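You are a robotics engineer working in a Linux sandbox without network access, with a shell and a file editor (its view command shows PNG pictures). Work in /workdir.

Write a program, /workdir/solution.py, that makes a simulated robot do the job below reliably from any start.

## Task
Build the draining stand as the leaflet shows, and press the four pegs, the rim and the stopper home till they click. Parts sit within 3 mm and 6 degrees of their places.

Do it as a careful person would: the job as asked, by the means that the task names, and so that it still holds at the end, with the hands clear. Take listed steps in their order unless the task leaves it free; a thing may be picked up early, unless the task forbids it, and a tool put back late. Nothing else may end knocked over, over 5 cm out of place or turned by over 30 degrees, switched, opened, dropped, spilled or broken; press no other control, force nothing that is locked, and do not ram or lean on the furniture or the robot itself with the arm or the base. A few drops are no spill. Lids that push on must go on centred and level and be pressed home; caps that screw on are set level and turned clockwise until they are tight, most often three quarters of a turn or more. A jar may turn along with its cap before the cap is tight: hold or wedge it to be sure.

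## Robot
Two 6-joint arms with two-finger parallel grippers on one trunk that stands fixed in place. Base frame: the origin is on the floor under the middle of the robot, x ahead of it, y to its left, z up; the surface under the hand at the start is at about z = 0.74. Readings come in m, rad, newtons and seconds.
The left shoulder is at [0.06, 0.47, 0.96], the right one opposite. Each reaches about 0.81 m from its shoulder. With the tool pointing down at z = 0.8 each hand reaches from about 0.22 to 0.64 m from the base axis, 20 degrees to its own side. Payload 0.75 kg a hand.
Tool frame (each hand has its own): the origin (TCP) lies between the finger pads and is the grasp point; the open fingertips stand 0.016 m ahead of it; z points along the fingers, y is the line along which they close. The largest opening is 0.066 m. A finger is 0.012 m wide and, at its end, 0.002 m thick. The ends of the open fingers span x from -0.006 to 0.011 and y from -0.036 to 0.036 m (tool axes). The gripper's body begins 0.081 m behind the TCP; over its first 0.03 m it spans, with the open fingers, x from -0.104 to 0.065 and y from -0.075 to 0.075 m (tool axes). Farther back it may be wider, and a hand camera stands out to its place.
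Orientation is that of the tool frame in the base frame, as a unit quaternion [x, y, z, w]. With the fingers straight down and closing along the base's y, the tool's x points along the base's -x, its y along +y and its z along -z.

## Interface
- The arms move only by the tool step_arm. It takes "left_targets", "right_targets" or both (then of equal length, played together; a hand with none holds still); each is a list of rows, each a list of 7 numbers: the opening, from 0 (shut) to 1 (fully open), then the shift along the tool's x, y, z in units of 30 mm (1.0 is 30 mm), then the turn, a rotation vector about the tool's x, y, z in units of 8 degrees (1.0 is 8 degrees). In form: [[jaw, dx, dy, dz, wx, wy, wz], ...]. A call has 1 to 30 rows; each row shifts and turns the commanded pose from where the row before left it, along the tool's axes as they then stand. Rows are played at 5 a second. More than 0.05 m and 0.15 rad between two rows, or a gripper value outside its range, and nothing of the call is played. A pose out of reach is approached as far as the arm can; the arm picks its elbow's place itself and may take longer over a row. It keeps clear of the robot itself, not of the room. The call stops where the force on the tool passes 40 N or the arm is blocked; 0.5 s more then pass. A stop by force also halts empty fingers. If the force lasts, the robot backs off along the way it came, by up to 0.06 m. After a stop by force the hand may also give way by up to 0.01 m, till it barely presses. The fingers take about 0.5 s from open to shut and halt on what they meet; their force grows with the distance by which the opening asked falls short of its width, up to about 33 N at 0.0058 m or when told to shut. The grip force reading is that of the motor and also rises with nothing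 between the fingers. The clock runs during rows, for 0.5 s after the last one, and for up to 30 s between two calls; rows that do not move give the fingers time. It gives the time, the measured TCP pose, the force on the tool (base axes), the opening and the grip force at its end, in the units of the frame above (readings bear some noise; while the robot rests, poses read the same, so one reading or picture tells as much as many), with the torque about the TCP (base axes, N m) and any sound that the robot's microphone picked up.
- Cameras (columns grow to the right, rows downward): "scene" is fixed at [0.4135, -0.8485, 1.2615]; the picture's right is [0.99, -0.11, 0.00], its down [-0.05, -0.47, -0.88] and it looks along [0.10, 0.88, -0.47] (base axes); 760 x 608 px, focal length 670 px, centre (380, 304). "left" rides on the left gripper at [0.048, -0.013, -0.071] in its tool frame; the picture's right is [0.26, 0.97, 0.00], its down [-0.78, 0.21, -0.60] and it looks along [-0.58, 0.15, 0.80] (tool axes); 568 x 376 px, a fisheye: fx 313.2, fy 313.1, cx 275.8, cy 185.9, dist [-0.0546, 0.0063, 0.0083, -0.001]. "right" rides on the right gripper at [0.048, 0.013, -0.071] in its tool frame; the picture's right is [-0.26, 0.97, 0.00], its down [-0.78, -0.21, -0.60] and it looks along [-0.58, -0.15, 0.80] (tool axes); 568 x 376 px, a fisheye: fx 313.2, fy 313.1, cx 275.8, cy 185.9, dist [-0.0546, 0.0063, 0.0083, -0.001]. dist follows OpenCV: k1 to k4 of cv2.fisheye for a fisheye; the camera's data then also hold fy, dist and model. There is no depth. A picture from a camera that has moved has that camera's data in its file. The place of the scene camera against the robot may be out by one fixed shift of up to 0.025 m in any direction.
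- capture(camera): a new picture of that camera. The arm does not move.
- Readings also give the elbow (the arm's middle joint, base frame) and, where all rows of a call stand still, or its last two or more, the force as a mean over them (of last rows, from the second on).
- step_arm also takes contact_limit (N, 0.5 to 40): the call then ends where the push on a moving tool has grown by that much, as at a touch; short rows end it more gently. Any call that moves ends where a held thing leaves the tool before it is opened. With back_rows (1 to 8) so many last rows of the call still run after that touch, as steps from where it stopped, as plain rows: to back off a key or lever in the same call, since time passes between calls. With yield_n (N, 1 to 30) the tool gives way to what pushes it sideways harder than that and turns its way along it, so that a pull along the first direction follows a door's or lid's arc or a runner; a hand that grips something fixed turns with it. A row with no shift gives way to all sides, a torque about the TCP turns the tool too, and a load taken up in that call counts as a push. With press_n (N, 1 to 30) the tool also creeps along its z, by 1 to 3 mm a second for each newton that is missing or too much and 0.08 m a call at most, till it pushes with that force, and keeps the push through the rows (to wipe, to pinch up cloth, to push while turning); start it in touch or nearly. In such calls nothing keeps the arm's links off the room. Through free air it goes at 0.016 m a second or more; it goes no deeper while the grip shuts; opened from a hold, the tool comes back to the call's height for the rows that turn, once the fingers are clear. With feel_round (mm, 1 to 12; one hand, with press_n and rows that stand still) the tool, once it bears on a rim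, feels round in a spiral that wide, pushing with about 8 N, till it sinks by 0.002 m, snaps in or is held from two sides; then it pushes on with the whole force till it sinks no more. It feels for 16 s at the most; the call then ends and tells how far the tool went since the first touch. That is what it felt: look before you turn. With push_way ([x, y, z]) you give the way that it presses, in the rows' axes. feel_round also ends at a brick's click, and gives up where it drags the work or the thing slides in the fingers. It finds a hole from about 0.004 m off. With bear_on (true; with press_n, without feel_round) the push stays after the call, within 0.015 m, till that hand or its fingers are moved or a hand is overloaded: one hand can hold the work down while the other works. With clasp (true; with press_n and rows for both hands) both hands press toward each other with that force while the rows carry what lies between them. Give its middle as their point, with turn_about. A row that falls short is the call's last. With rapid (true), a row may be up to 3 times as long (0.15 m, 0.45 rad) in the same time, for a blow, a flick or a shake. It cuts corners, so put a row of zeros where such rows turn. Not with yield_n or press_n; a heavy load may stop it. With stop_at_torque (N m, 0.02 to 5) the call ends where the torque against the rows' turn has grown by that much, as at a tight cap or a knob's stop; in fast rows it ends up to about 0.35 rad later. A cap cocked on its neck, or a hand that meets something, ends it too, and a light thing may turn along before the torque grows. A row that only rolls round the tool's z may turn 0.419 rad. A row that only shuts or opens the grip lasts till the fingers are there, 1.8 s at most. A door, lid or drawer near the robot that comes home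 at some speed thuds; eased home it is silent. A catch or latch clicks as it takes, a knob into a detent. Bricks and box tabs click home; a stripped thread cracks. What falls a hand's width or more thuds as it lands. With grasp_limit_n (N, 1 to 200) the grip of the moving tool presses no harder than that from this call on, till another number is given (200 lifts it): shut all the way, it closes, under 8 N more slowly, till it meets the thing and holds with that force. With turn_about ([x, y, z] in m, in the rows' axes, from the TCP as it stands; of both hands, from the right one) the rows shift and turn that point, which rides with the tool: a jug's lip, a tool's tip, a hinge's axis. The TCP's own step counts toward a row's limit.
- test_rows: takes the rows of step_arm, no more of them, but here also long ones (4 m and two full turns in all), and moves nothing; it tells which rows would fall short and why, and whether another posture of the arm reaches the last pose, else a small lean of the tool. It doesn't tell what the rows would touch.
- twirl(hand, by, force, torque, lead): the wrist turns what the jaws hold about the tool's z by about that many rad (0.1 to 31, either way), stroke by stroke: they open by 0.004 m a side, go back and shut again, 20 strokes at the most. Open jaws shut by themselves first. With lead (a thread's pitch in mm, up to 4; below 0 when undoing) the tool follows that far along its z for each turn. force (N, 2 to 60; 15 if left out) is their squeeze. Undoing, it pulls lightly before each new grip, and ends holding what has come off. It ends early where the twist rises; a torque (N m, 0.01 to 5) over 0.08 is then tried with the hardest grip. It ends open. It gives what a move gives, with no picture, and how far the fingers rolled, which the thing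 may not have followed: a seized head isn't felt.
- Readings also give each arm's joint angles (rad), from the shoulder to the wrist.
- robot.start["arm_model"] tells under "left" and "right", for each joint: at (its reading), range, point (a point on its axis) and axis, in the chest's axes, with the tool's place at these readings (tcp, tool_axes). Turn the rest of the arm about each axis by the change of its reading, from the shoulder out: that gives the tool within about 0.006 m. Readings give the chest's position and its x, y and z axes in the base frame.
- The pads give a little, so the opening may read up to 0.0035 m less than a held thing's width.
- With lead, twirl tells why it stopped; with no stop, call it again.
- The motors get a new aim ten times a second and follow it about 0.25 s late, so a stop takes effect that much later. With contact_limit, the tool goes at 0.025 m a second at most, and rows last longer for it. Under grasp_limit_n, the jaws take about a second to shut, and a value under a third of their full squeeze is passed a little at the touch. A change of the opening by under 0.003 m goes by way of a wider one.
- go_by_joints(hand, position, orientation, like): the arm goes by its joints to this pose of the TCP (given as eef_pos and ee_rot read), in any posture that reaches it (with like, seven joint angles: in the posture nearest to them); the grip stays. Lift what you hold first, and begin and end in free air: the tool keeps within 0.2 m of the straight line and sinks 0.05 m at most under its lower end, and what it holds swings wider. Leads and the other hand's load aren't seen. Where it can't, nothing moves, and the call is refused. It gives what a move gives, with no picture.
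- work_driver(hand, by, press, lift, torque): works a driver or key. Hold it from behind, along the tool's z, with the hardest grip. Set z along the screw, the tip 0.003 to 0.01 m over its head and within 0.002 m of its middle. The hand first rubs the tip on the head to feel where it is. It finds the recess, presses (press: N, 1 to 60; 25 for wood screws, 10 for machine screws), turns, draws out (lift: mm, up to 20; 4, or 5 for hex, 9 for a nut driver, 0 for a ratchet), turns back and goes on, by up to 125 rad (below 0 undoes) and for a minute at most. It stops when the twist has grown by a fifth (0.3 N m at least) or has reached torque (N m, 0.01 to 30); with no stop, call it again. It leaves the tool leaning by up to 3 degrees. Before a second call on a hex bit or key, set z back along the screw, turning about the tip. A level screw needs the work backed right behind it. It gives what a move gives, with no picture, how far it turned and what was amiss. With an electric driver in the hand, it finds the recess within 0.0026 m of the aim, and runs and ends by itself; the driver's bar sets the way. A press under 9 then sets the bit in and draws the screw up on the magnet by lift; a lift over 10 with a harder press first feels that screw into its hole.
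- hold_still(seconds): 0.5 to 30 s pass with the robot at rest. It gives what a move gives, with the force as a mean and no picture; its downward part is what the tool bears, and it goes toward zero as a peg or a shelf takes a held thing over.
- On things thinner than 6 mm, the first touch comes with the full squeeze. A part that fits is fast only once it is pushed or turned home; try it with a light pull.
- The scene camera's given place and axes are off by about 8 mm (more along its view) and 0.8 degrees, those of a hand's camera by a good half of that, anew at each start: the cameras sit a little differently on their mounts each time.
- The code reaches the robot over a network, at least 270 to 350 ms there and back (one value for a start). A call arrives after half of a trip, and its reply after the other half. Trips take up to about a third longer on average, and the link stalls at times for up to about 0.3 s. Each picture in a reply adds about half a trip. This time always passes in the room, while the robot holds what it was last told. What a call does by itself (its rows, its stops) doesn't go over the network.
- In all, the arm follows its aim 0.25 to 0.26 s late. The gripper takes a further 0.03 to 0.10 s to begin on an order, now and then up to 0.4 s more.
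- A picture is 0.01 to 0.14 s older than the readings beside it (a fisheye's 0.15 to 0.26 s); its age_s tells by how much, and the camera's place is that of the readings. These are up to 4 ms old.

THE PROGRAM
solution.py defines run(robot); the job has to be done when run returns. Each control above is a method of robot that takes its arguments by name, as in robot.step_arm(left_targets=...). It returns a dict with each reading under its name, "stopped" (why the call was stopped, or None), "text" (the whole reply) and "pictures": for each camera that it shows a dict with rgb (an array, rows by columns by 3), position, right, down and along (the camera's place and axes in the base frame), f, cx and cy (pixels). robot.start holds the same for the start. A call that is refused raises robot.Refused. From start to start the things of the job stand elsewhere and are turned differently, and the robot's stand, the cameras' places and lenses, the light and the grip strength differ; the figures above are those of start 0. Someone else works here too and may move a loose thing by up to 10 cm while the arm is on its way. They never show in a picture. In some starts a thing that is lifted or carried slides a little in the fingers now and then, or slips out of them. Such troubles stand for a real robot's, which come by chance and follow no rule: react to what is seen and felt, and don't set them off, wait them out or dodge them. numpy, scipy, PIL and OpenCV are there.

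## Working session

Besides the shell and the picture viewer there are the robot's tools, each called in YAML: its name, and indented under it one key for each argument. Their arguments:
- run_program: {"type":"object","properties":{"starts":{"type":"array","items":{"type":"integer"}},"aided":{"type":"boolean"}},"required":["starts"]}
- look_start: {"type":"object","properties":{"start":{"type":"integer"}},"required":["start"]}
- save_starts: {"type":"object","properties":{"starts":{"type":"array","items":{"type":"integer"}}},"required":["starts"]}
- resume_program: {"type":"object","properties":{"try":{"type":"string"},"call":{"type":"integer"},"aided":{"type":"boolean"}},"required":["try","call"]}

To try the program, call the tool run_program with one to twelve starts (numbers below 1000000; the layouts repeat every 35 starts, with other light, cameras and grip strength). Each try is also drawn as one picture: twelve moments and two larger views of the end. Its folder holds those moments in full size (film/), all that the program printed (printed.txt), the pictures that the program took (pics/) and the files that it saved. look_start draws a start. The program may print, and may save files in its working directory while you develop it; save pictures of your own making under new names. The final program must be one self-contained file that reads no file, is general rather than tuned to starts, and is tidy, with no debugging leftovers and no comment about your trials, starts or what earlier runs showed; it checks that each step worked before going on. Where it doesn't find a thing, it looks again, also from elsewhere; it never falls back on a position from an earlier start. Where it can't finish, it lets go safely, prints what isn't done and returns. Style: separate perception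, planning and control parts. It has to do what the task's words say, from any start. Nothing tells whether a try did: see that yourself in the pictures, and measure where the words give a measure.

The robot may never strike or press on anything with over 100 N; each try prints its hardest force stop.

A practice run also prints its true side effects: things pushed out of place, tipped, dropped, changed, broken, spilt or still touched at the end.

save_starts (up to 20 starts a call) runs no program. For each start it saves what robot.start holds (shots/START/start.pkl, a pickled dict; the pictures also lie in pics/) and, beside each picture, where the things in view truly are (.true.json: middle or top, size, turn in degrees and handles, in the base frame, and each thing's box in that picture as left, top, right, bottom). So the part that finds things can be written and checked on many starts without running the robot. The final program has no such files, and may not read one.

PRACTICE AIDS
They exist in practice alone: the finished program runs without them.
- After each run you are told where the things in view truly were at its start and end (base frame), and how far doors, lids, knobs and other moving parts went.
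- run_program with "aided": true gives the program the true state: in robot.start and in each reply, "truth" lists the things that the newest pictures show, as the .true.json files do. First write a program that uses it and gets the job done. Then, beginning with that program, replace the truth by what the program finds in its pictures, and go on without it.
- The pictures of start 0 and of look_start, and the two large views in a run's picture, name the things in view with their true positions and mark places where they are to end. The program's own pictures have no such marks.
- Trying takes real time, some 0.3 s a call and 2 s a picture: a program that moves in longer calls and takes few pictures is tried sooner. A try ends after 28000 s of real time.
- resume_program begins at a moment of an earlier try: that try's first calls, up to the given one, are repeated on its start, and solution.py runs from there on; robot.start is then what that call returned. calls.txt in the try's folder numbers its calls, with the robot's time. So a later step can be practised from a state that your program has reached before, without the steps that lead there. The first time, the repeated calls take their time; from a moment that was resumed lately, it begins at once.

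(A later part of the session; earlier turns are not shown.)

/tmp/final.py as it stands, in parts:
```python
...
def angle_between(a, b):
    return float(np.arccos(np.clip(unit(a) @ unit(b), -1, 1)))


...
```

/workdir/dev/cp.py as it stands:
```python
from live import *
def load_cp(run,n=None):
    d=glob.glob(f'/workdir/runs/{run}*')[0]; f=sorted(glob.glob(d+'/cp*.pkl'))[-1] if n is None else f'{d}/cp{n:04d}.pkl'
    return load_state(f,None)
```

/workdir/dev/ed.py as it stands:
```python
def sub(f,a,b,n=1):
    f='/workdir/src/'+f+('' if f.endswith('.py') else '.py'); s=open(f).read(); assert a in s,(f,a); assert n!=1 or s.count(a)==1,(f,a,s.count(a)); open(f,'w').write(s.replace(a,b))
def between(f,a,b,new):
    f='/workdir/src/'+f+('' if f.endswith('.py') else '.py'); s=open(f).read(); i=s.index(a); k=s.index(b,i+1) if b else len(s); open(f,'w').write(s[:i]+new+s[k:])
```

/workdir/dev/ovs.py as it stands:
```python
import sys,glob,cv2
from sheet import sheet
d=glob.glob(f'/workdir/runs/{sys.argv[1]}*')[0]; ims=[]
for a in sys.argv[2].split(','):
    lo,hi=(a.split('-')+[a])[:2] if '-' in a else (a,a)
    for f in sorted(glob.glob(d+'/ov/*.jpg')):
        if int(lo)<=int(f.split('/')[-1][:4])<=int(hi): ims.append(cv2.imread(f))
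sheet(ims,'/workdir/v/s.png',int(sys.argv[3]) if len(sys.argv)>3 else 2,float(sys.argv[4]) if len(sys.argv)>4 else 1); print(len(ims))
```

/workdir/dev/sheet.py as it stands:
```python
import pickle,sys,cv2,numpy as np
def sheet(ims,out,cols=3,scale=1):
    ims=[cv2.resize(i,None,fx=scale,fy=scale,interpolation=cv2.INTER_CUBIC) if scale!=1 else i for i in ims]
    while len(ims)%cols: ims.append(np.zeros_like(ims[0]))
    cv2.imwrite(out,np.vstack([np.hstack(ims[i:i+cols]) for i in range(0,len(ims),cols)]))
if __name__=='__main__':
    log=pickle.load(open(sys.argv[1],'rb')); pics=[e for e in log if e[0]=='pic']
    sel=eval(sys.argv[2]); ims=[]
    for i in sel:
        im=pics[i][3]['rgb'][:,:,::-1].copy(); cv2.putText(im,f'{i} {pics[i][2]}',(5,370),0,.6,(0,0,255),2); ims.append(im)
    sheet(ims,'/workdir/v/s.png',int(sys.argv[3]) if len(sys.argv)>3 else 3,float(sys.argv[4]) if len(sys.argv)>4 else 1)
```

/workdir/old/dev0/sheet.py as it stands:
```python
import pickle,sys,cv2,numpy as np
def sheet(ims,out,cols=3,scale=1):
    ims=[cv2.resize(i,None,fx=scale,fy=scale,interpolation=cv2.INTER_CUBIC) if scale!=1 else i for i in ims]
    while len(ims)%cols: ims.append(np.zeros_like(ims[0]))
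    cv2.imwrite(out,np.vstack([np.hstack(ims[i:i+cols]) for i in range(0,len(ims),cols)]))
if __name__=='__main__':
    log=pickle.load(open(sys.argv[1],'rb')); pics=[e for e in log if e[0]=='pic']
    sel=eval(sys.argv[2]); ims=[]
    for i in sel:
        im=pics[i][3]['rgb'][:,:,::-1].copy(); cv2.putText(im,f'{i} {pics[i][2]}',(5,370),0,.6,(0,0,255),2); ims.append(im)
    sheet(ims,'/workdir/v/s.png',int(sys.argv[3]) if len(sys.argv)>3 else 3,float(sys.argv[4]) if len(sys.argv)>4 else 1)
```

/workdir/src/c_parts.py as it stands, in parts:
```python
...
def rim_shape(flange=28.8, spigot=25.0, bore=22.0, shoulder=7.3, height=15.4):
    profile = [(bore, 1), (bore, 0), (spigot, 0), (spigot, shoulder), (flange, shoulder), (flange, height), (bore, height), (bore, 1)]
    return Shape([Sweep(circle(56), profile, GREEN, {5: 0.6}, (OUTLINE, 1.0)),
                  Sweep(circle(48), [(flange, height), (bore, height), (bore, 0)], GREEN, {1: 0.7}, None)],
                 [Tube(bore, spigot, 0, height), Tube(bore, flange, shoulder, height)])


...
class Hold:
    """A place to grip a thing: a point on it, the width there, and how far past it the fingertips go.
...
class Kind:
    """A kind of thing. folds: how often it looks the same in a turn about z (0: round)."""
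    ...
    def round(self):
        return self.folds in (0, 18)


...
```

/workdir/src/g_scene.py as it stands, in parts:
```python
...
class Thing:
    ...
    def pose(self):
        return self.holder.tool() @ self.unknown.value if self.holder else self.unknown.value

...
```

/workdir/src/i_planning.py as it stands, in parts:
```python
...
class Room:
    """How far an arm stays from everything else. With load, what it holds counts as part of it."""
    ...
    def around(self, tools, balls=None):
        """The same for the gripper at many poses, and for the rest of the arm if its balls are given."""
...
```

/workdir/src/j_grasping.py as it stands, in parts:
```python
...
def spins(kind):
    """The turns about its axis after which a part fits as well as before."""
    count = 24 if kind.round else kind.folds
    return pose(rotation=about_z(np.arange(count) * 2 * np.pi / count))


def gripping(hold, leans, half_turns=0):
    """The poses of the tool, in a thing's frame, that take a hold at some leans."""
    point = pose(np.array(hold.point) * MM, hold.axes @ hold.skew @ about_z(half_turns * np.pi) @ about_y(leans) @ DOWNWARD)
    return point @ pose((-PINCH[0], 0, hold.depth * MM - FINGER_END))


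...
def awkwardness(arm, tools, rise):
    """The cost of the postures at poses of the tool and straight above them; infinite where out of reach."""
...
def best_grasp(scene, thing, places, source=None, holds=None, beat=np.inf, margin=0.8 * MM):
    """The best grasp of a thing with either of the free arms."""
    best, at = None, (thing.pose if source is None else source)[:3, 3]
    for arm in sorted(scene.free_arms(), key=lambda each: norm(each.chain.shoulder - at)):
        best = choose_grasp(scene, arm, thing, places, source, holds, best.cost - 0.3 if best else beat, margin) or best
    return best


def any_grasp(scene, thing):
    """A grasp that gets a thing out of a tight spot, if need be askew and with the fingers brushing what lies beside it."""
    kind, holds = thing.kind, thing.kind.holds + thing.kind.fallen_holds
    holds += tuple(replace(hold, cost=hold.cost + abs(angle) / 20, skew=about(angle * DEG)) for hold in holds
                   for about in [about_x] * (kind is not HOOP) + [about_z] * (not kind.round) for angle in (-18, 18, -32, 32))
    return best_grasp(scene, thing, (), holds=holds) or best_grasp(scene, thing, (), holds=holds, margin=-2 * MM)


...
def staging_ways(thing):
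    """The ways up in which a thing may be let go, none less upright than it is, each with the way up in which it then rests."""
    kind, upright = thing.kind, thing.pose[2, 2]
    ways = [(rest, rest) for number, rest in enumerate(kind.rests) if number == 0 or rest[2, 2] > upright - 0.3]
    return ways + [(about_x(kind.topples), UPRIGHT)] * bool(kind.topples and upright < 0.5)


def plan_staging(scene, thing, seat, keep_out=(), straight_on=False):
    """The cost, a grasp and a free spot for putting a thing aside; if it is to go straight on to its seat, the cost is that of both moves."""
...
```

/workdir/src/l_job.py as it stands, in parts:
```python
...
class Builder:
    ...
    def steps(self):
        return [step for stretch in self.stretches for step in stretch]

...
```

```bash
cd /workdir; sed -n 1,230p src/c_parts.py
```

```text
from b_shapes import *  # DEV
# ======================================================================================
# The kit and the gripper, in millimetres.
# ======================================================================================


def slab(half_x, half_y, low, high, colour, spacing=3.1, x=0, y=0, outline=(OUTLINE, 1.0), crease=0.6):
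    profile = [(-3, low), (0, low), (0, high), (-3, high)]
    return Sweep(rectangle(half_x, half_y, spacing, 0, x, y), profile, colour, {2: crease} if crease else None, outline)


def mat_shape(half_x=158.8, half_y=398.0, thickness=12.0):
    return Shape([slab(half_x, half_y, -thickness, 0, BLUE, 6.3, crease=0)], [Block(half_x, half_y, -thickness, 0)])


def hoop_holder_shape(half_x=50.0, half_y=105.0, wall=30.0, height=22.0):
    middles = (wall / 2 - half_x, half_x - wall / 2)
    return Shape([slab(wall / 2, half_y, 0, height, WOOD, 3.3, x) for x in middles],
                 [Block(wall / 2, half_y, 0, height, x) for x in middles] + [Block(half_x, half_y, 0, 4)])


def peg_holder_shape(half_x=25.0, half_y=95.0, height=22.0):
    return Shape([slab(half_x, half_y, 0, height, WOOD, 3.3)], [Block(half_x, half_y, 0, height)])


def base_shape(half_x=145.0, half_y=100.0, corner=13.0, wall=17.0, undercut=3.1, floor=6.5,
               row_x=-33.9, rail_y=36.7, bar_y=-62.0, stud=3.7, stud_top=19.6,
               cup_x=103.9, cup_y=44.8, cup=32.6, cup_bore=28.6, cup_top=19.4,
               spout_x=103.8, spout_y=-54.7, spout_bore=4.0, spout_top=19.3):
    studs = [(row_x + end, y) for end in (-92, 92) for y in (rail_y - 35, rail_y + 35, bar_y)] + [(cup_x, cup_y)]
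    side = [(-5, 0), (-undercut, 0), (0, wall - 2), (-1, wall), (-4, wall)]
    drawing = [Sweep(rectangle(half_x, half_y, 3.1, corner), side, WHITE),
               Sweep(circle(60, cup_x, cup_y), [(cup, floor), (cup, cup_top), (cup_bore, cup_top), (cup_bore, floor)],
                     WHITE, {1: 0.4, 2: 0.4}, None),
               Holes([(spout_x, spout_y, spout_top)], EZ, spout_bore, WHITE, count=24)]
    drawing += [Sweep(circle(10, x, y), [(stud, floor), (stud, stud_top), (0, stud_top)], WHITE, {1: 0.3}, None) for x, y in studs]
    solids = [Block(half_x - 4, half_y - 4, 0, floor), Tube(cup_bore, cup, 0, cup_top, cup_x, cup_y),
              Tube(0, 7, 0, spout_top - 1, spout_x, spout_y)]
    solids += [Block(2, half_y - 5, 3, wall - 0.5, side * (half_x - 2.5)) for side in (1, -1)]
    solids += [Block(half_x - 5, 2, 3, wall - 0.5, 0, side * (half_y - 2.5)) for side in (1, -1)]
    return Shape(drawing, solids + [Tube(0, 4, 0, stud_top, x, y) for x, y in studs])


def drilled_shape(half_y, height, holes, hole, end_hole, sunk, colour):
    mouths = Holes([(x, 0, height - sunk) for x in (*holes, -92, 92)], EZ, [hole] * len(holes) + [end_hole] * 2, colour)
    return Shape([slab(102, half_y, 0, height, colour, 2.6), mouths], [Block(102, half_y, 0, height)])


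RAIL_HOLES = (-70, -42, -14, 14, 42, 70)
BAR_HOLES = (-66, -22, 22, 66)


def rail_shape(half_y=11.0, height=18.0, hole=4.36, end_hole=4.33, sunk=1.0):
    return drilled_shape(half_y, height, RAIL_HOLES, hole, end_hole, sunk, WOOD)


def bar_shape(half_y=14.0, height=20.0, hole=6.32, end_hole=4.35, sunk=0.7):
    return drilled_shape(half_y, height, BAR_HOLES, hole, end_hole, sunk, BROWN)


def hoop_shape(half=35.0, wire=4.0, top=90.0):
    spring = top - wire - half
    leg, angle = np.linspace(3, spring, 20), np.linspace(0, np.pi, 42)[1:-1]
    line = np.vstack([np.c_[0 * leg - half, 0 * leg, leg], np.c_[-half * np.cos(angle), 0 * angle, spring + half * np.sin(angle)],
                      np.c_[0 * leg + half, 0 * leg, leg[::-1]]])
    feet = [Sweep(circle(10, x), [(0, 0), (wire - 1, 0), (wire, 1)], GREEN) for x in (-half, half)]
    return Shape([Wire(line, wire, GREEN)] + feet, [Beads(line, wire)])


def peg_shape(shaft=6.0, cap=6.9, cap_low=85.0, cap_high=96.5, tip=3.9, length=100.0, point=4.5):
    return Shape([Sweep(circle(16), [(0, 0), (point, 0), (shaft, 2), (shaft, cap_low)], WOOD),
                  Sweep(circle(20), [(shaft, cap_low), (cap, cap_low), (cap, cap_high), (tip, length), (0, length)], GREEN)],
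                 [Tube(0, shaft, 0, length - 2), Tube(0, cap, cap_low, cap_high), Tube(0, tip, 0, length)])


def grid_shape(radius=24.5, ring=20.0, hub=8.8, bore=4.5, height=7.8):
    return Shape([Sweep(circle(56), [(ring, 0), (radius, 0), (radius, height), (ring, height)], GREEN, {2: 0.5}),
                  Sweep(circle(40), [(radius, height), (ring, height), (ring, 0)], GREEN, {1: 0.6}, None),
                  Sweep(circle(20), [(hub, 0), (hub, height), (bore, height), (bore, 0)], GREEN, {1: 0.5, 2: 1.0}, None)],
                 [Tube(0, radius, 0, height - 0.5)])


def sleeve_shape(radius=28.5, bore=25.5, height=85.0, first_row=20.5, row_pitch=11.0, spot=2.0):
    bearings = [(k + row / 2) * 2 * np.pi / 18 for row in range(5) for k in range(18)]
    axes = np.c_[np.cos(bearings), np.sin(bearings), np.zeros(90)]
    centres = radius * axes + np.outer(np.repeat(first_row + row_pitch * np.arange(5), 18), EZ)
    wall = [(bore, 1), (bore, 0), (radius, 0), (radius, height), (bore, height), (bore, height - 1)]
    return Shape([Sweep(circle(64), wall, STEEL, {1: 0.5, 2: 0.5, 3: 1.0, 4: 1.0}, (SEAM, 0.25)),
                  Holes(centres, axes, spot, STEEL, SPOT, 0.7, 4)], [Tube(bore, radius, 0, height)])


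def rim_shape(flange=28.8, spigot=25.0, bore=22.0, shoulder=7.3, height=15.4):
    profile = [(bore, 1), (bore, 0), (spigot, 0), (spigot, shoulder), (flange, shoulder), (flange, height), (bore, height), (bore, 1)]
    return Shape([Sweep(circle(56), profile, GREEN, {5: 0.6}, (OUTLINE, 1.0)),
                  Sweep(circle(48), [(flange, height), (bore, height), (bore, 0)], GREEN, {1: 0.7}, None)],
                 [Tube(bore, spigot, 0, height), Tube(bore, flange, shoulder, height)])


def stopper_shape(radius=12.0, top=9.6, height=20.0, shoulder=17.6, bore=7.3):
    return Shape([Sweep(circle(36), [(bore, 0), (radius, 0), (radius, shoulder), (top, height), (0, height)], BLACK),
                  Holes([(0, 0, 0)], -EZ, bore, BLACK, weight=0.7)], [Tube(0, radius, 0, shoulder), Tube(0, top, 0, height)])


UPRIGHT, ON_SIDE, UPTURNED = about_x(0), about_x(np.pi / 2), about_x(np.pi)


@dataclass
class Hold:
    """A place to grip a thing: a point on it, the width there, and how far past it the fingertips go.

    The fingers close along the y of the hold's axes. They come down its z, or lean about its y.
    From a shallow hold they sink on a little, as far as what lies under the thing lets them.
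    To a skewed hold they come turned by the skew, and the thing turns to their pads as they shut.
    """
    point: tuple
    width: float
    depth: float
    cost: float = 0.0
    axes: np.ndarray = field(default_factory=UPRIGHT.copy)
    skew: np.ndarray = field(default_factory=UPRIGHT.copy)

    @property
    def shallow(self):
        return self.depth < 2

    def yielding(self):
        """The motion of the thing, in its own frame, as the fingers shut."""
        point = pose(np.array(self.point) * MM, self.axes)
        return point @ pose(rotation=self.skew) @ inverse(point)


@dataclass(eq=False)
class Kind:
    """A kind of thing. folds: how often it looks the same in a turn about z (0: round)."""
    name: str
    shape: Shape
    colour: int
    folds: int
    rests: tuple = (UPRIGHT,)           # how it may lie on a level surface, the handiest way first
    holds: tuple = ()
    fallen_holds: tuple = ()            # further ones, for when it does not stand upright
    entry: float = 0.0                  # mm from where it first meets its seat to where it is home
    clicks: bool = False
    feet: tuple = ((0, 0, 0),)          # the points that have to meet the seat
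    drop: float = 0.0                   # mm above its seat at which the fingers have no more room and let go
    topples: float = 0.0                # a tilt from which it falls upright, if it cannot be turned back otherwise

    @property
    def round(self):
        return self.folds in (0, 18)


def bar_kind(name, shape, colour):
    """A bar is gripped across, best in its middle; by its top alone where it lies close to the mat's edge."""
    width, height = 2 * shape.high[1] / MM, shape.high[2] / MM
    holds = (*(Hold((x, 0, height / 2 + 1), width, 5, abs(x) / 25) for x in (0, -14, 14, -28, 28, -42, 42)),
             *(Hold((x, 0, height - 1.5), width, 2.5, 1.2 + abs(x) / 20) for x in (0, -14, 14)))
    fallen = tuple(Hold((x, -side * (width / 2 - 4), height / 2), height, 3, abs(x) / 25, about_x(side * np.pi / 2))
                   for x in (0, -28, 28) for side in (1, -1))
    return Kind(name, shape, colour, 2, (UPRIGHT, ON_SIDE), holds, fallen, 14, feet=((-92, 0, 0), (92, 0, 0)), topples=40 * DEG)


def hoop_kind():
    """A hoop is gripped at its top; a fallen one by a leg, or else anywhere round its wire."""
    holds = tuple(Hold((0, 0, 86), 8, 7, abs(roll) / 70, about_x(roll * DEG)) for roll in (0, -18, 18, -32, 32))
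    leg = about_y(np.pi / 2)
    stations = (((35, 0, 50), leg, 1.0), ((35, 0, 22), leg, 1.6), ((24.7, 0, 75.7), about_y(np.pi / 4), 1.6), ((0, 0, 86), UPRIGHT, 1.6))
    fallen = (*(Hold(point, 8, 1.5, cost, axes @ about_x(k * np.pi / 4)) for point, axes, cost in stations for k in range(8)),
              *(Hold((35, 0, 50), 8, -1.5, 1.1, leg @ about_x(side * np.pi / 2)) for side in (1, -1)))
    return Kind("hoop", hoop_shape(), GREEN, 2, (ON_SIDE,), holds, fallen, 17.5, feet=((-35, 0, 0), (35, 0, 0)))


MAT = Kind("mat", mat_shape(), BLUE, 2)
HOOP_HOLDER = Kind("hoop holder", hoop_holder_shape(), WOOD, 2)
PEG_HOLDER = Kind("peg holder", peg_holder_shape(), WOOD, 2)
BASE = Kind("base", base_shape(), WHITE, 1)
RAIL, BAR, HOOP = bar_kind("rail", rail_shape(), WOOD), bar_kind("peg bar", bar_shape(), BROWN), hoop_kind()
PEG = Kind("peg", peg_shape(), WOOD, 0, (ON_SIDE,), (Hold((0, 0, 91), 13.8, 4), Hold((0, 0, 74), 12, 4, 0.2)),
           (Hold((0, 0, 74), 12, 0.5, 0.6), *(Hold((0, 0, z), 12, 3, 1.0) for z in (55, 35, 15))), 16, True)
GRID = Kind("grid", grid_shape(), GREEN, 0, holds=(Hold((0, 0, 4.8), 49, 2.5), Hold((0, 0, 7.3), 49, 2.5, 0.3)), entry=14, drop=11.5)
SLEEVE = Kind("sleeve", sleeve_shape(), STEEL, 18, (UPRIGHT, ON_SIDE), (Hold((0, 0, 72), 57, 6), Hold((0, 0, 52), 57, 6, 0.3)),
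              (Hold((0, 0, 13), 57, 6, 0.1), Hold((0, 0, 33), 57, 6, 0.3)), 14)
RIM = Kind("rim", rim_shape(), GREEN, 0, (UPRIGHT, UPTURNED), (Hold((0, 0, 12), 57.6, 3),), (Hold((0, 0, 11), 57.6, 1),), 7.5, True, topples=72 * DEG)
STOPPER = Kind("stopper", stopper_shape(), BLACK, 0, (UPRIGHT, ON_SIDE, UPTURNED), (Hold((0, 0, 12), 24, 4),), entry=14, clicks=True)

CARRIERS = (BASE, HOOP_HOLDER, PEG_HOLDER)

WALL_HOLDS = [Hold((x, y, 12.5), 4, 3.5, axes=about_z(facing)) for x, y, facing in
              ((0, -97.5, 0), (0, 97.5, 0), (-143, 0, np.pi / 2), (143, 0, np.pi / 2))]

# In the mat's frame: the room that the leaflet on its easel may take up, the wall, the side table and the table's front edge.
EASEL = Shape([], [Block(150, 215, -12, 70, 365), Block(130, 215, -12, 290, 385)])
SURROUNDINGS = (EASEL, Shape([], [Block(900, 100, -12, 900, 0, 702)]), Shape([], [Block(500, 200, -12, 130, 350, -785)]))
TABLE_FRONT = -0.18

# How the kit is laid out: roughly where the mat lies, the base and the holders on the mat, the hoops and pegs in their holders.
MAT_PLACE = pose((0.48, 0.05, 0.752))
BASE_PLACE = flat_pose(0.0457, 0, 0, -np.pi / 2)
HOOP_HOLDER_PLACE, PEG_HOLDER_PLACE = pose((0.0707, 0.2798, 0)), pose((0.1057, -0.2797, 0))
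HOOP_SLOTS = [pose((0, (36 * k - 90) * MM, 4 * MM)) for k in range(6)]
PEG_SLOTS = [pose((0, (67.5 - 45 * k) * MM, 4 * MM)) for k in range(4)]

# Where the parts belong, in the frame of the base.
FLOOR, ROW_X, RAIL_Y, BAR_Y, CUP, SPOUT = 6.8, -34.1, 36.8, -61.8, (103.9, 44.8), (103.8, -54.7)


def seat(x, y, z, yaw=0.0):
    return flat_pose(x * MM, y * MM, z * MM, yaw)


RAIL_SEATS = [seat(ROW_X, RAIL_Y + side, FLOOR) for side in (35, -35)]
HOOP_SEATS = [seat(ROW_X + x, RAIL_Y, FLOOR + 0.7, np.pi / 2) for x in RAIL_HOLES[::-1]]
GRID_SEAT = SLEEVE_SEAT = seat(*CUP, FLOOR)
RIM_SEAT = seat(*CUP, FLOOR + 77.5)
STOPPER_SEAT = seat(*SPOUT, FLOOR)
BAR_SEAT = seat(ROW_X, BAR_Y, FLOOR)
PEG_SEATS = [seat(ROW_X + x, BAR_Y, FLOOR + 3.9) for x in BAR_HOLES]

TABLE_TOP = 0.74
MAT_TOP = TABLE_TOP + 0.012

OPENING = 0.066
FINGER_END = 15.6 * MM
PINCH = np.array([4, 0, 11]) * MM       # the middle of the fingertips' pads in the tool's frame


def corners(half_x, half_y, low, high, x=0, y=0):
    return np.array(list(itertools.product((x - half_x, x + half_x), (y - half_y, y + half_y), (low, high))), float)
```

```bash
cd /workdir; cat src/i_planning.py
```

```text
from h_finding import *  # DEV
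# ======================================================================================
# Planning, part 1: room to move, and ways through it.
# ======================================================================================

FAR = 40 * MM               # clearances are not told beyond this
TRAVEL_ROOM = 22 * MM       # kept on the way, save near its ends
TIGHT_ROOM = np.array([14, 14, 22]) * MM        # will do where it spares a long detour
MAX_SPAN = 0.598            # from the shoulder to the wrist

FINGER_POINTS = np.vstack([Hull(hull).surface(spacing * MM) for hull, spacing in zip(finger_hulls(0)[::2], (7, 13, 14))])
BODY_POINTS = {side: np.vstack([Hull(hull).surface(17 * MM) for hull in body_hulls(side)]) for side in (1, -1)}


# The forearm is flat near the wrist: balls at shares of the way to the elbow, and so far to the side along the wrist's axis.
FOREARM = np.array([(share, side * MM) for share in np.arange(0, 0.95, 0.075) for side in ((-28, 0, 28) if share < 0.4 else (0,))])
ARM_RADIUS = 27 * MM


def gripper_points(arm, gap):
    """Points on the gripper in the tool's frame, and the room that each needs: none at the fingertips."""
    finger = FINGER_POINTS + (0, gap / 2, 0)
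    points = np.vstack([finger, finger * (1, -1, 1), BODY_POINTS[arm.side]])
    return points, 7 * MM * ramp(-points[:, 2], 0, 80 * MM)


def arm_body(arm, joints=None):
    """An arm as an obstacle: shapes with their poses."""
    elbow, wrist, tool = arm.links(arm.joints if joints is None else joints)
    line = np.vstack([np.linspace(wrist, elbow, 10), np.linspace(elbow, arm.chain.shoulder, 10)])
    return [(gripper_shape(arm.side, round(arm.gap, 2)), tool), (Shape([], [Beads(line / MM, 48)]), np.eye(4))]


@lru_cache(maxsize=None)
def gripper_shape(side, gap):
    return Shape([], [Hull(hull) for hull in finger_hulls(gap) + body_hulls(side)])


def within_limits(arm, joints):
    """Which postures lie inside the joints' ranges, with the elbow and the wrist still bent."""
    low, high = arm.chain.limits.T + [[0.04], [-0.04]]
    span = np.linalg.norm(arm.chain.links(np.nan_to_num(joints))[1] - arm.chain.shoulder, axis=-1)
    return np.all((joints > low) & (joints < high), axis=-1) & (joints[..., 4] > 0.2) & (span < MAX_SPAN)


def strain(arm, joints):
    """How awkward postures are: 0 in the middle of the reach, about 1 at its ends."""
    span = np.linalg.norm(arm.chain.links(joints)[1] - arm.chain.shoulder, axis=-1)
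    return ramp(span, 0.55, MAX_SPAN) ** 2 + ramp(-joints[..., 4], -0.6, -0.2) ** 2 \
        + ramp(np.abs(joints[..., 5]), 2.4, 3.0) ** 2 + ramp(np.abs(joints[..., 3]), 1.2, 2.4) ** 2 + ramp(joints[..., 4], 1.9, 2.2)


class Room:
    """How far an arm stays from everything else. With load, what it holds counts as part of it."""

    def __init__(self, scene, arm, gap=None, ignore=(), load=True, alone=False):
        self.scene, self.arm, held = scene, arm, scene.held(arm)
        self.points, self.radii = gripper_points(arm, arm.gap if gap is None else gap)
        if held and load:
            skin = carry(held.unknown.value, held.shape.skin)
            self.points, self.radii = np.vstack([self.points, skin]), np.r_[self.radii, np.zeros(len(skin))]
        self.obstacles = scene.bodies(held, *ignore) + scene.surroundings()
        self.partner = [] if alone else arm_body(scene.other(arm))
        self.floor = TABLE_TOP + 0.125 * scene.searching

    def clearance(self, joints):
        """The clearance at each of many postures."""
        return self.gaps(joints).min(axis=1)

    def gaps(self, joints):
        """The clearances at each of many postures: from the floor and the trunk, from the obstacles, and from the other arm."""
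        elbow, wrist, tools = self.arm.links(joints)
        forearms = wrist[:, None] + FOREARM @ np.stack([elbow - wrist, unit(np.cross(elbow - wrist, tools[:, :3, 2]))], axis=1)
        return self.around(tools, np.concatenate([forearms, self.arm.chain.knuckle(joints)[:, None]], axis=1))

    def around(self, tools, balls=None):
        """The same for the gripper at many poses, and for the rest of the arm if its balls are given."""
        points, radii = self.points @ np.swapaxes(tools[:, :3, :3], 1, 2) + tools[:, None, :3, 3], self.radii
        if balls is not None:
            points, radii = np.concatenate([points, balls], axis=1), np.r_[radii, np.full(balls.shape[1], ARM_RADIUS)]
        radii, flat = np.tile(radii, len(tools)), points.reshape(-1, 3)
        gaps = np.full((3, len(flat)), FAR)
        gaps[0] = np.minimum(flat[:, 2] - self.floor, np.maximum(flat[:, 0] - 0.2, flat[:, 2] - 0.88)) - radii
        for row, bodies in zip(gaps[1:], (self.obstacles, self.partner)):
            for shape, place in bodies:
                middle, half = carry(place, shape.middle), np.abs(place[:3, :3]) @ (shape.high - shape.middle) + FAR + 10 * MM
                near = np.flatnonzero(np.abs(flat[:, 2] - middle[2]) < half[2])
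                near = near[(np.abs(flat[near, 1] - middle[1]) < half[1]) & (np.abs(flat[near, 0] - middle[0]) < half[0])]
                if len(near):
                    row[near] = np.minimum(row[near], shape.distance(carry(inverse(place), flat[near])) - radii[near])
        return np.minimum(gaps.reshape(3, len(tools), -1).min(axis=2).T, FAR)


def sweep_length(arm, a, b):
    """About how far the fastest point of the gripper travels between postures."""
    first, second = arm.chain.forward(a), arm.chain.forward(b)
    twist = np.linalg.norm(first[..., :3, :3] - second[..., :3, :3], axis=(-2, -1)) / np.sqrt(2)
    return np.linalg.norm(first[..., :3, 3] - second[..., :3, 3], axis=-1) + 0.11 * twist


def joint_line(arm, a, b, spacing):
    rough = np.linspace(a, b, 9)
    return np.linspace(a, b, int(sweep_length(arm, rough[:-1], rough[1:]).sum() / spacing) + 2)


def straight_line(arm, start, goal, spacing):
    """The postures along a straight way between two poses of the tool."""
    step = difference(goal, start)
    count = int((norm(step[:3]) + 0.11 * norm(step[3:])) / spacing) + 1
    return arm.solve(np.array([nudged(start, step * t) for t in np.arange(1, count + 1) / count]))


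def raised(arm, joints, height, way=EZ):
    """A posture with the tool farther along some way, drawn toward the shoulder if need be; None if there is none."""
    wrist, tool = arm.links(joints)[1:]
    inward = unit((arm.chain.shoulder - wrist) * (1, 1, 0))
    options = arm.solve(shifted(tool, height * way + np.outer(np.arange(0, 0.5, 0.05) * height, inward)))
    fine = within_limits(arm, options) & (np.abs(options - joints).max(axis=1) < 1.2)
    return options[np.argmax(fine)] if fine.any() else None


def hazards(scene, thing, postures):
    """How much harm the fall of a held thing would do at each of some postures: from high up, onto other things or off the table."""
    places = thing.holder.tool(postures) @ thing.unknown.value
    middles = places[:, :3, :3] @ thing.shape.middle + places[:, :3, 3]
    fall = np.maximum((places[:, 2, :3] @ thing.shape.skin[::4].T).min(axis=1) + places[:, 2, 3] - MAT_TOP, 0)
    below = middles * (1, 1, 0) + (MAT_TOP + 10 * MM) * EZ
    nearest = np.min([shape.bounds.distance(carry(inverse(place), below)) for shape, place in scene.bodies(thing, scene.mat)], axis=0)
    inland = carry(inverse(scene.mat.pose), middles)[:, 0] - TABLE_FRONT
    return 1 + fall / 0.02 + 3 * ramp(-nearest, -0.05, 0) + 20 * ramp(-inland, -0.07 - fall, 0)


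def way_costs(scene, arm, ways):
    """The length of each of some ways; with a load, each stretch counts by the harm that a fall would do there."""
    held, lines = scene.held(arm), np.linspace(ways[:, :-1], ways[:, 1:], 7, axis=2)
    lengths = sweep_length(arm, lines[:, :, :-1], lines[:, :, 1:])
    halfway = (lines[:, :, :-1] + lines[:, :, 1:]) / 2
    weights = hazards(scene, held, halfway.reshape(-1, 6)).reshape(lengths.shape) if held else 1
    return np.sum(lengths * weights, axis=(1, 2)) + 0.05 * np.count_nonzero(lengths[:, :, 0], axis=1)


def low_points(room, thing, goal, random, count=150):
    """Free postures beside the straight way of a held thing, in which it is turned as at the start, as at the goal or in between."""
    arm, middle = room.arm, carry(thing.unknown.value, thing.shape.middle)
    shares = random.uniform(0.1, 0.9, (count, 1))
    turned = arm.tool(arm.joints + np.clip(shares + random.integers(-1, 2, (count, 1)), 0, 1) * (goal - arm.joints))[:, :3, :3]
    points = thing.middle + shares * (carry(arm.tool(goal), middle) - thing.middle) + random.normal((0, 0, 0.015), (0.06, 0.05, 0.02), (count, 3))
    postures = arm.solve(pose(points - turned @ middle, turned))
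    postures = postures[within_limits(arm, postures)]
    return postures[room.clearance(postures) > TRAVEL_ROOM] if len(postures) else postures


def ways_to(room, goal):
    """Ways to a posture, each by five postures: up, across by way of some point or straight, and down."""
    arm, start, held, random = room.arm, room.arm.joints, room.scene.held(room.arm), np.random.default_rng(0)
    ups, downs = ([end] + [q for q in (raised(arm, end, h) for h in (0.025, 0.05, 0.1, 0.16)) if q is not None] for end in (start, goal))
    pairs = sorted(itertools.product(range(len(ups)), range(len(downs))), key=sum)
    ways = [(start, ups[i], ups[i], downs[k], goal) for i, k in pairs]
    for attempt in range(60):
        up, down = ups[random.integers(len(ups))], downs[random.integers(len(downs))]
        via = up + random.uniform(0, 1, 6) * (down - up) + random.normal(0, 0.1 + attempt / 150, 6) - (0, 0.35, -0.25, 0, 0, 0)
        ways += [(start, up, via, down, goal)] * bool(within_limits(arm, via))
    if held:
        ways += [(start, ups[i], via, downs[k], goal) for via in low_points(room, held, goal, random) for i, k in pairs[:6]]
    return np.array(ways)


def route(room, goal):
    """Legs through free air from the arm's posture to another, each as postures and clearances; None if there is no way."""
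    arm, ends, ways, legs = room.arm, np.array([room.arm.joints, goal]), ways_to(room, goal), {}
    at_ends = room.gaps(ends)

    def leg(a, b, wanted):
        key = (a.tobytes(), b.tobytes())
        if key not in legs:
            line = joint_line(arm, a, b, 14 * MM)
            away = np.maximum([sweep_length(arm, line, end) - 20 * MM for end in ends], 0)
            legs[key] = line, room.gaps(line), np.min(at_ends[:, None] + 0.25 * away[..., None], axis=0)
        line, gaps, near_ends = legs[key]
        return (line, gaps.min(axis=1)) if np.all(gaps > np.minimum(near_ends, wanted) - 2.5 * MM) else None

    costs = np.outer(way_costs(room.scene, arm, ways), (1, 1.5))
    for number, tight in zip(*np.unravel_index(np.argsort(costs, axis=None), costs.shape)):
        stretches = [(a, b, TIGHT_ROOM if tight else TRAVEL_ROOM) for a, b in zip(ways[number], ways[number, 1:]) if norm(a - b) > 1e-6]
        if all(leg(*stretch) for stretch in stretches):
            return [leg(*stretch) for stretch in stretches]
    return None


# ======================================================================================
# Planning, part 2: where to look from.
# ======================================================================================


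def looking(arm, eye, target):
    """The posture that puts the hand's camera at one point with another in the clear upper part of its picture."""
    along = unit(np.subtract(target, eye))
    right = unit(np.cross(EZ, along))
    camera = pose(eye, np.c_[right, np.cross(along, right), along] @ turn(-EX * 8 * DEG))
    return arm.solve(camera @ inverse(arm.mount.value))


def seen_from(scene, arm, joints, points, own=()):
    """Which of some points the hand's camera would see at a posture; own are the things that they lie on."""
    camera = arm.tool(joints) @ arm.mount.value
    eye = camera[:3, 3]
    shown = arm.lens.open_at(arm.lens.pixels(carry(inverse(camera), points)), 20)
    bodies = scene.bodies(scene.mat, *own) + arm_body(scene.other(arm))
    shown[shown] = ~hidden(bodies, eye, points[shown] + 3 * MM * unit(eye - points[shown]), 0)
    return shown


def view_worth(scene, arm, joints, points, own, beside):
    """How much a posture's view tells about some points; best from near by, and across the line of sight from beside."""
    way = points.mean(axis=0) - (arm.tool(joints) @ arm.mount.value)[:3, 3]
    worth = seen_from(scene, arm, joints, points, own).mean() ** 1.5 * min(0.15 / norm(way), 1)
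    worth *= 1 - 0.5 * ramp(-unit(way)[2], 0.7, 1.0) - 0.5 * ramp(unit(way)[2], -0.3, -0.1)
    for eye in beside:
        worth *= 0.35 + 0.65 * ramp(angle_between(way, points.mean(axis=0) - eye), 0.1, 0.9)
    return worth


def vantage(scene, arm, points, own, beside, keep_off, random, nearest=0.13):
    """A free posture from which the hand's camera sees some points well, with its worth; keep_off are further obstacles."""
    count = 4000
    lean = np.c_[random.normal(0, 0.55, (count, 2)), np.zeros(count)]
    axes = Rotation.from_rotvec(lean).as_matrix() @ about_z(random.uniform(-np.pi, np.pi, count)) @ UPTURNED @ arm.mount.value[:3, :3]
    ways = unit(np.c_[random.uniform(-0.35, 0.35, count), random.uniform(-0.4, 0.05, count), np.ones(count)])
    distances = random.uniform(nearest, 0.34, count)
    sights = np.einsum("nij,nj->ni", axes, ways)
    joints = arm.solve(pose(points.mean(axis=0) - distances[:, None] * sights, axes) @ inverse(arm.mount.value))
    fine = within_limits(arm, joints) & (sights[:, 2] < -0.2)
    joints, distances = joints[fine], distances[fine]
    effort = 1 + 0.08 * np.abs(joints - arm.joints).max(axis=1) + 0.1 * strain(arm, joints)
    room = Room(scene, arm, OPENING)
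    room.obstacles += list(keep_off)
    best, order, tried = (None, 0.0, 0.0), np.argsort(distances * effort), 0
    for batch in np.array_split(order, len(order) // 40 + 1):
        if tried > 45 or not len(batch):
            break
        for k in batch[room.clearance(joints[batch]) > 25 * MM]:
            worth = view_worth(scene, arm, joints[k], points, own, beside)
            tried += 1
            if worth / effort[k] > best[2]:
                best = (joints[k], worth, worth / effort[k])
    return best[:2]
```

```bash
cd /workdir/dev; cat > t17.py <<'E'
from cp import *
B=load_cp('024_start184',289); S=B.scene; rim=S.rim; step=[s for s in B.steps() if s.part is rim][0]
print(rim.middle, angle_between(rim.pose[:3,2],EZ)/DEG)
print(staging_ways(rim))
t0=time.time(); print(plan_staging(S,rim,step.release_place,straight_on=True), time.time()-t0)
for arm in S.arms:
  for hold in RIM.holds+RIM.fallen_holds:
    tools = spins(RIM) @ gripping(hold, LEANS, 0)[:, None]
    picks=rim.pose@tools; c=awkwardness(arm,picks,HOVER)
    room=Room(S,arm,OPENING,(rim,),alone=True); room.obstacles+=[(rim.shape,rim.pose)]
    for i,l in enumerate(LEANS):
        ok=np.isfinite(c[i])
        if ok.any():
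            g=room.around(picks[i][ok]).min(axis=1)
            print(arm.name,hold.point,round(l/DEG),ok.sum(),np.round(c[i][ok].min(),2),np.round(g.max()*1e3,1))
E
python t17.py | cut -c1-200
```

```text
[ 0.47 -0.23  0.76] 179.93626449346783
[(array([[1., 0., 0.],
       [0., 1., 0.],
       [0., 0., 1.]]), array([[1., 0., 0.],
       [0., 1., 0.],
       [0., 0., 1.]])), (array([[ 1.,  0.,  0.],
       [ 0., -1., -0.],
       [ 0.,  0., -1.]]), array([[ 1.,  0.,  0.],
       [ 0., -1., -0.],
       [ 0.,  0., -1.]])), (array([[ 1.  ,  0.  ,  0.  ],
       [ 0.  ,  0.31, -0.95],
       [ 0.  ,  0.95,  0.31]]), array([[1., 0., 0.],
       [0., 1., 0.],
       [0., 0., 1.]]))]
(inf, None, None) 49.394211769104004
right (0, 0, 12) -170 23 0.02 -0.4
right (0, 0, 12) -160 23 0.1 -1.1
right (0, 0, 12) -150 22 0.22 -1.6
right (0, 0, 12) -140 18 0.39 -2.1
right (0, 0, 12) -130 14 0.61 -12.7
right (0, 0, 12) -120 14 0.88 -37.1
right (0, 0, 12) -110 12 1.19 -60.2
right (0, 0, 12) -100 10 1.56 -81.2
right (0, 0, 12) 100 7 1.59 -35.4
right (0, 0, 12) 110 9 1.19 -17.1
right (0, 0, 12) 120 13 0.88 -9.9
right (0, 0, 12) 130 16 0.61 -2.2
right (0, 0, 12) 140 18 0.39 -2.0
right (0, 0, 12) 150 22 0.22 -1.6
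right (0, 0, 12) 160 23 0.1 -1.0
right (0, 0, 12) 170 23 0.02 -0.3
right (0, 0, 12) 180 23 0.0 0.4
right (0, 0, 12) -135 16 0.49 -8.9
right (0, 0, 12) 135 16 0.49 -2.1
right (0, 0, 11) -170 23 0.02 2.6
right (0, 0, 11) -160 23 0.1 1.8
right (0, 0, 11) -150 22 0.22 1.1
right (0, 0, 11) -140 18 0.39 0.5
right (0, 0, 11) -130 14 0.61 -12.6
right (0, 0, 11) -120 14 0.88 -35.1
right (0, 0, 11) -110 12 1.19 -58.5
right (0, 0, 11) -100 10 1.56 -79.8
right (0, 0, 11) 100 7 1.59 -34.1
right (0, 0, 11) 110 9 1.19 -15.4
right (0, 0, 11) 120 13 0.88 -7.9
right (0, 0, 11) 130 16 0.61 0.1
right (0, 0, 11) 140 18 0.39 0.5
right (0, 0, 11) 150 22 0.22 1.1
right (0, 0, 11) 160 23 0.1 1.8
right (0, 0, 11) 170 23 0.02 2.6
right (0, 0, 11) 180 23 0.0 3.4
right (0, 0, 11) -135 16 0.49 -6.4
right (0, 0, 11) 135 16 0.49 0.3
```

```bash
cd /workdir/dev; python - <<'E'
from ed import *
sub('c_parts','''RIM = Kind("rim", rim_shape(), GREEN, 0, (UPRIGHT, UPTURNED), (Hold((0, 0, 12), 57.6, 3),), (Hold((0, 0, 11), 57.6, 1),), 7.5, True, topples=72 * DEG)''',
'''RIM = Kind("rim", rim_shape(), GREEN, 0, (UPRIGHT, UPTURNED), (Hold((0, 0, 12), 57.6, 3),),
           (Hold((0, 0, 11), 57.6, 1), Hold((0, 0, 9.5), 57.6, 1, 0.2)), 7.5, True, topples=72 * DEG)''')
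E
cat > t17.py <<'E'
from cp import *
B=load_cp('024_start184',289); S=B.scene; rim=S.rim; step=[s for s in B.steps() if s.part is rim][0]
t0=time.time(); c,g,p=plan_staging(S,rim,step.release_place,straight_on=True); print(c,time.time()-t0)
if g: print(g.hold.point,g.cost,p[:3,3],angle_between(p[:3,2],EZ)/DEG, angle_between((rim.pose@g.tool)[:3,2],-EZ)/DEG, angle_between((p@g.tool)[:3,2],-EZ)/DEG)
B=load_cp('024_start176',348); S=B.scene; t=S.bar; step=[s for s in B.steps() if s.part is t][0]
print(t.pose, t.middle)
t0=time.time(); print(best_grasp(S,t,()), any_grasp(S,t), time.time()-t0)
E
python t17.py | cut -c1-200; python ovs.py 024_start176 326-348 3 0.5
```

```text
3.057275041456915 21.446803331375122
(0, 0, 9.5) 2.2169224916290378 [ 0.42 -0.29  0.78] 72.0 39.93672863697324 94.5022124831617
[[ 0.49  0.82  0.3   0.43]
 [ 0.87 -0.45 -0.17 -0.26]
 [-0.    0.35 -0.94  0.77]
 [ 0.    0.    0.    1.  ]] [ 0.44 -0.26  0.76]
None None 2.6339590549468994
4
```

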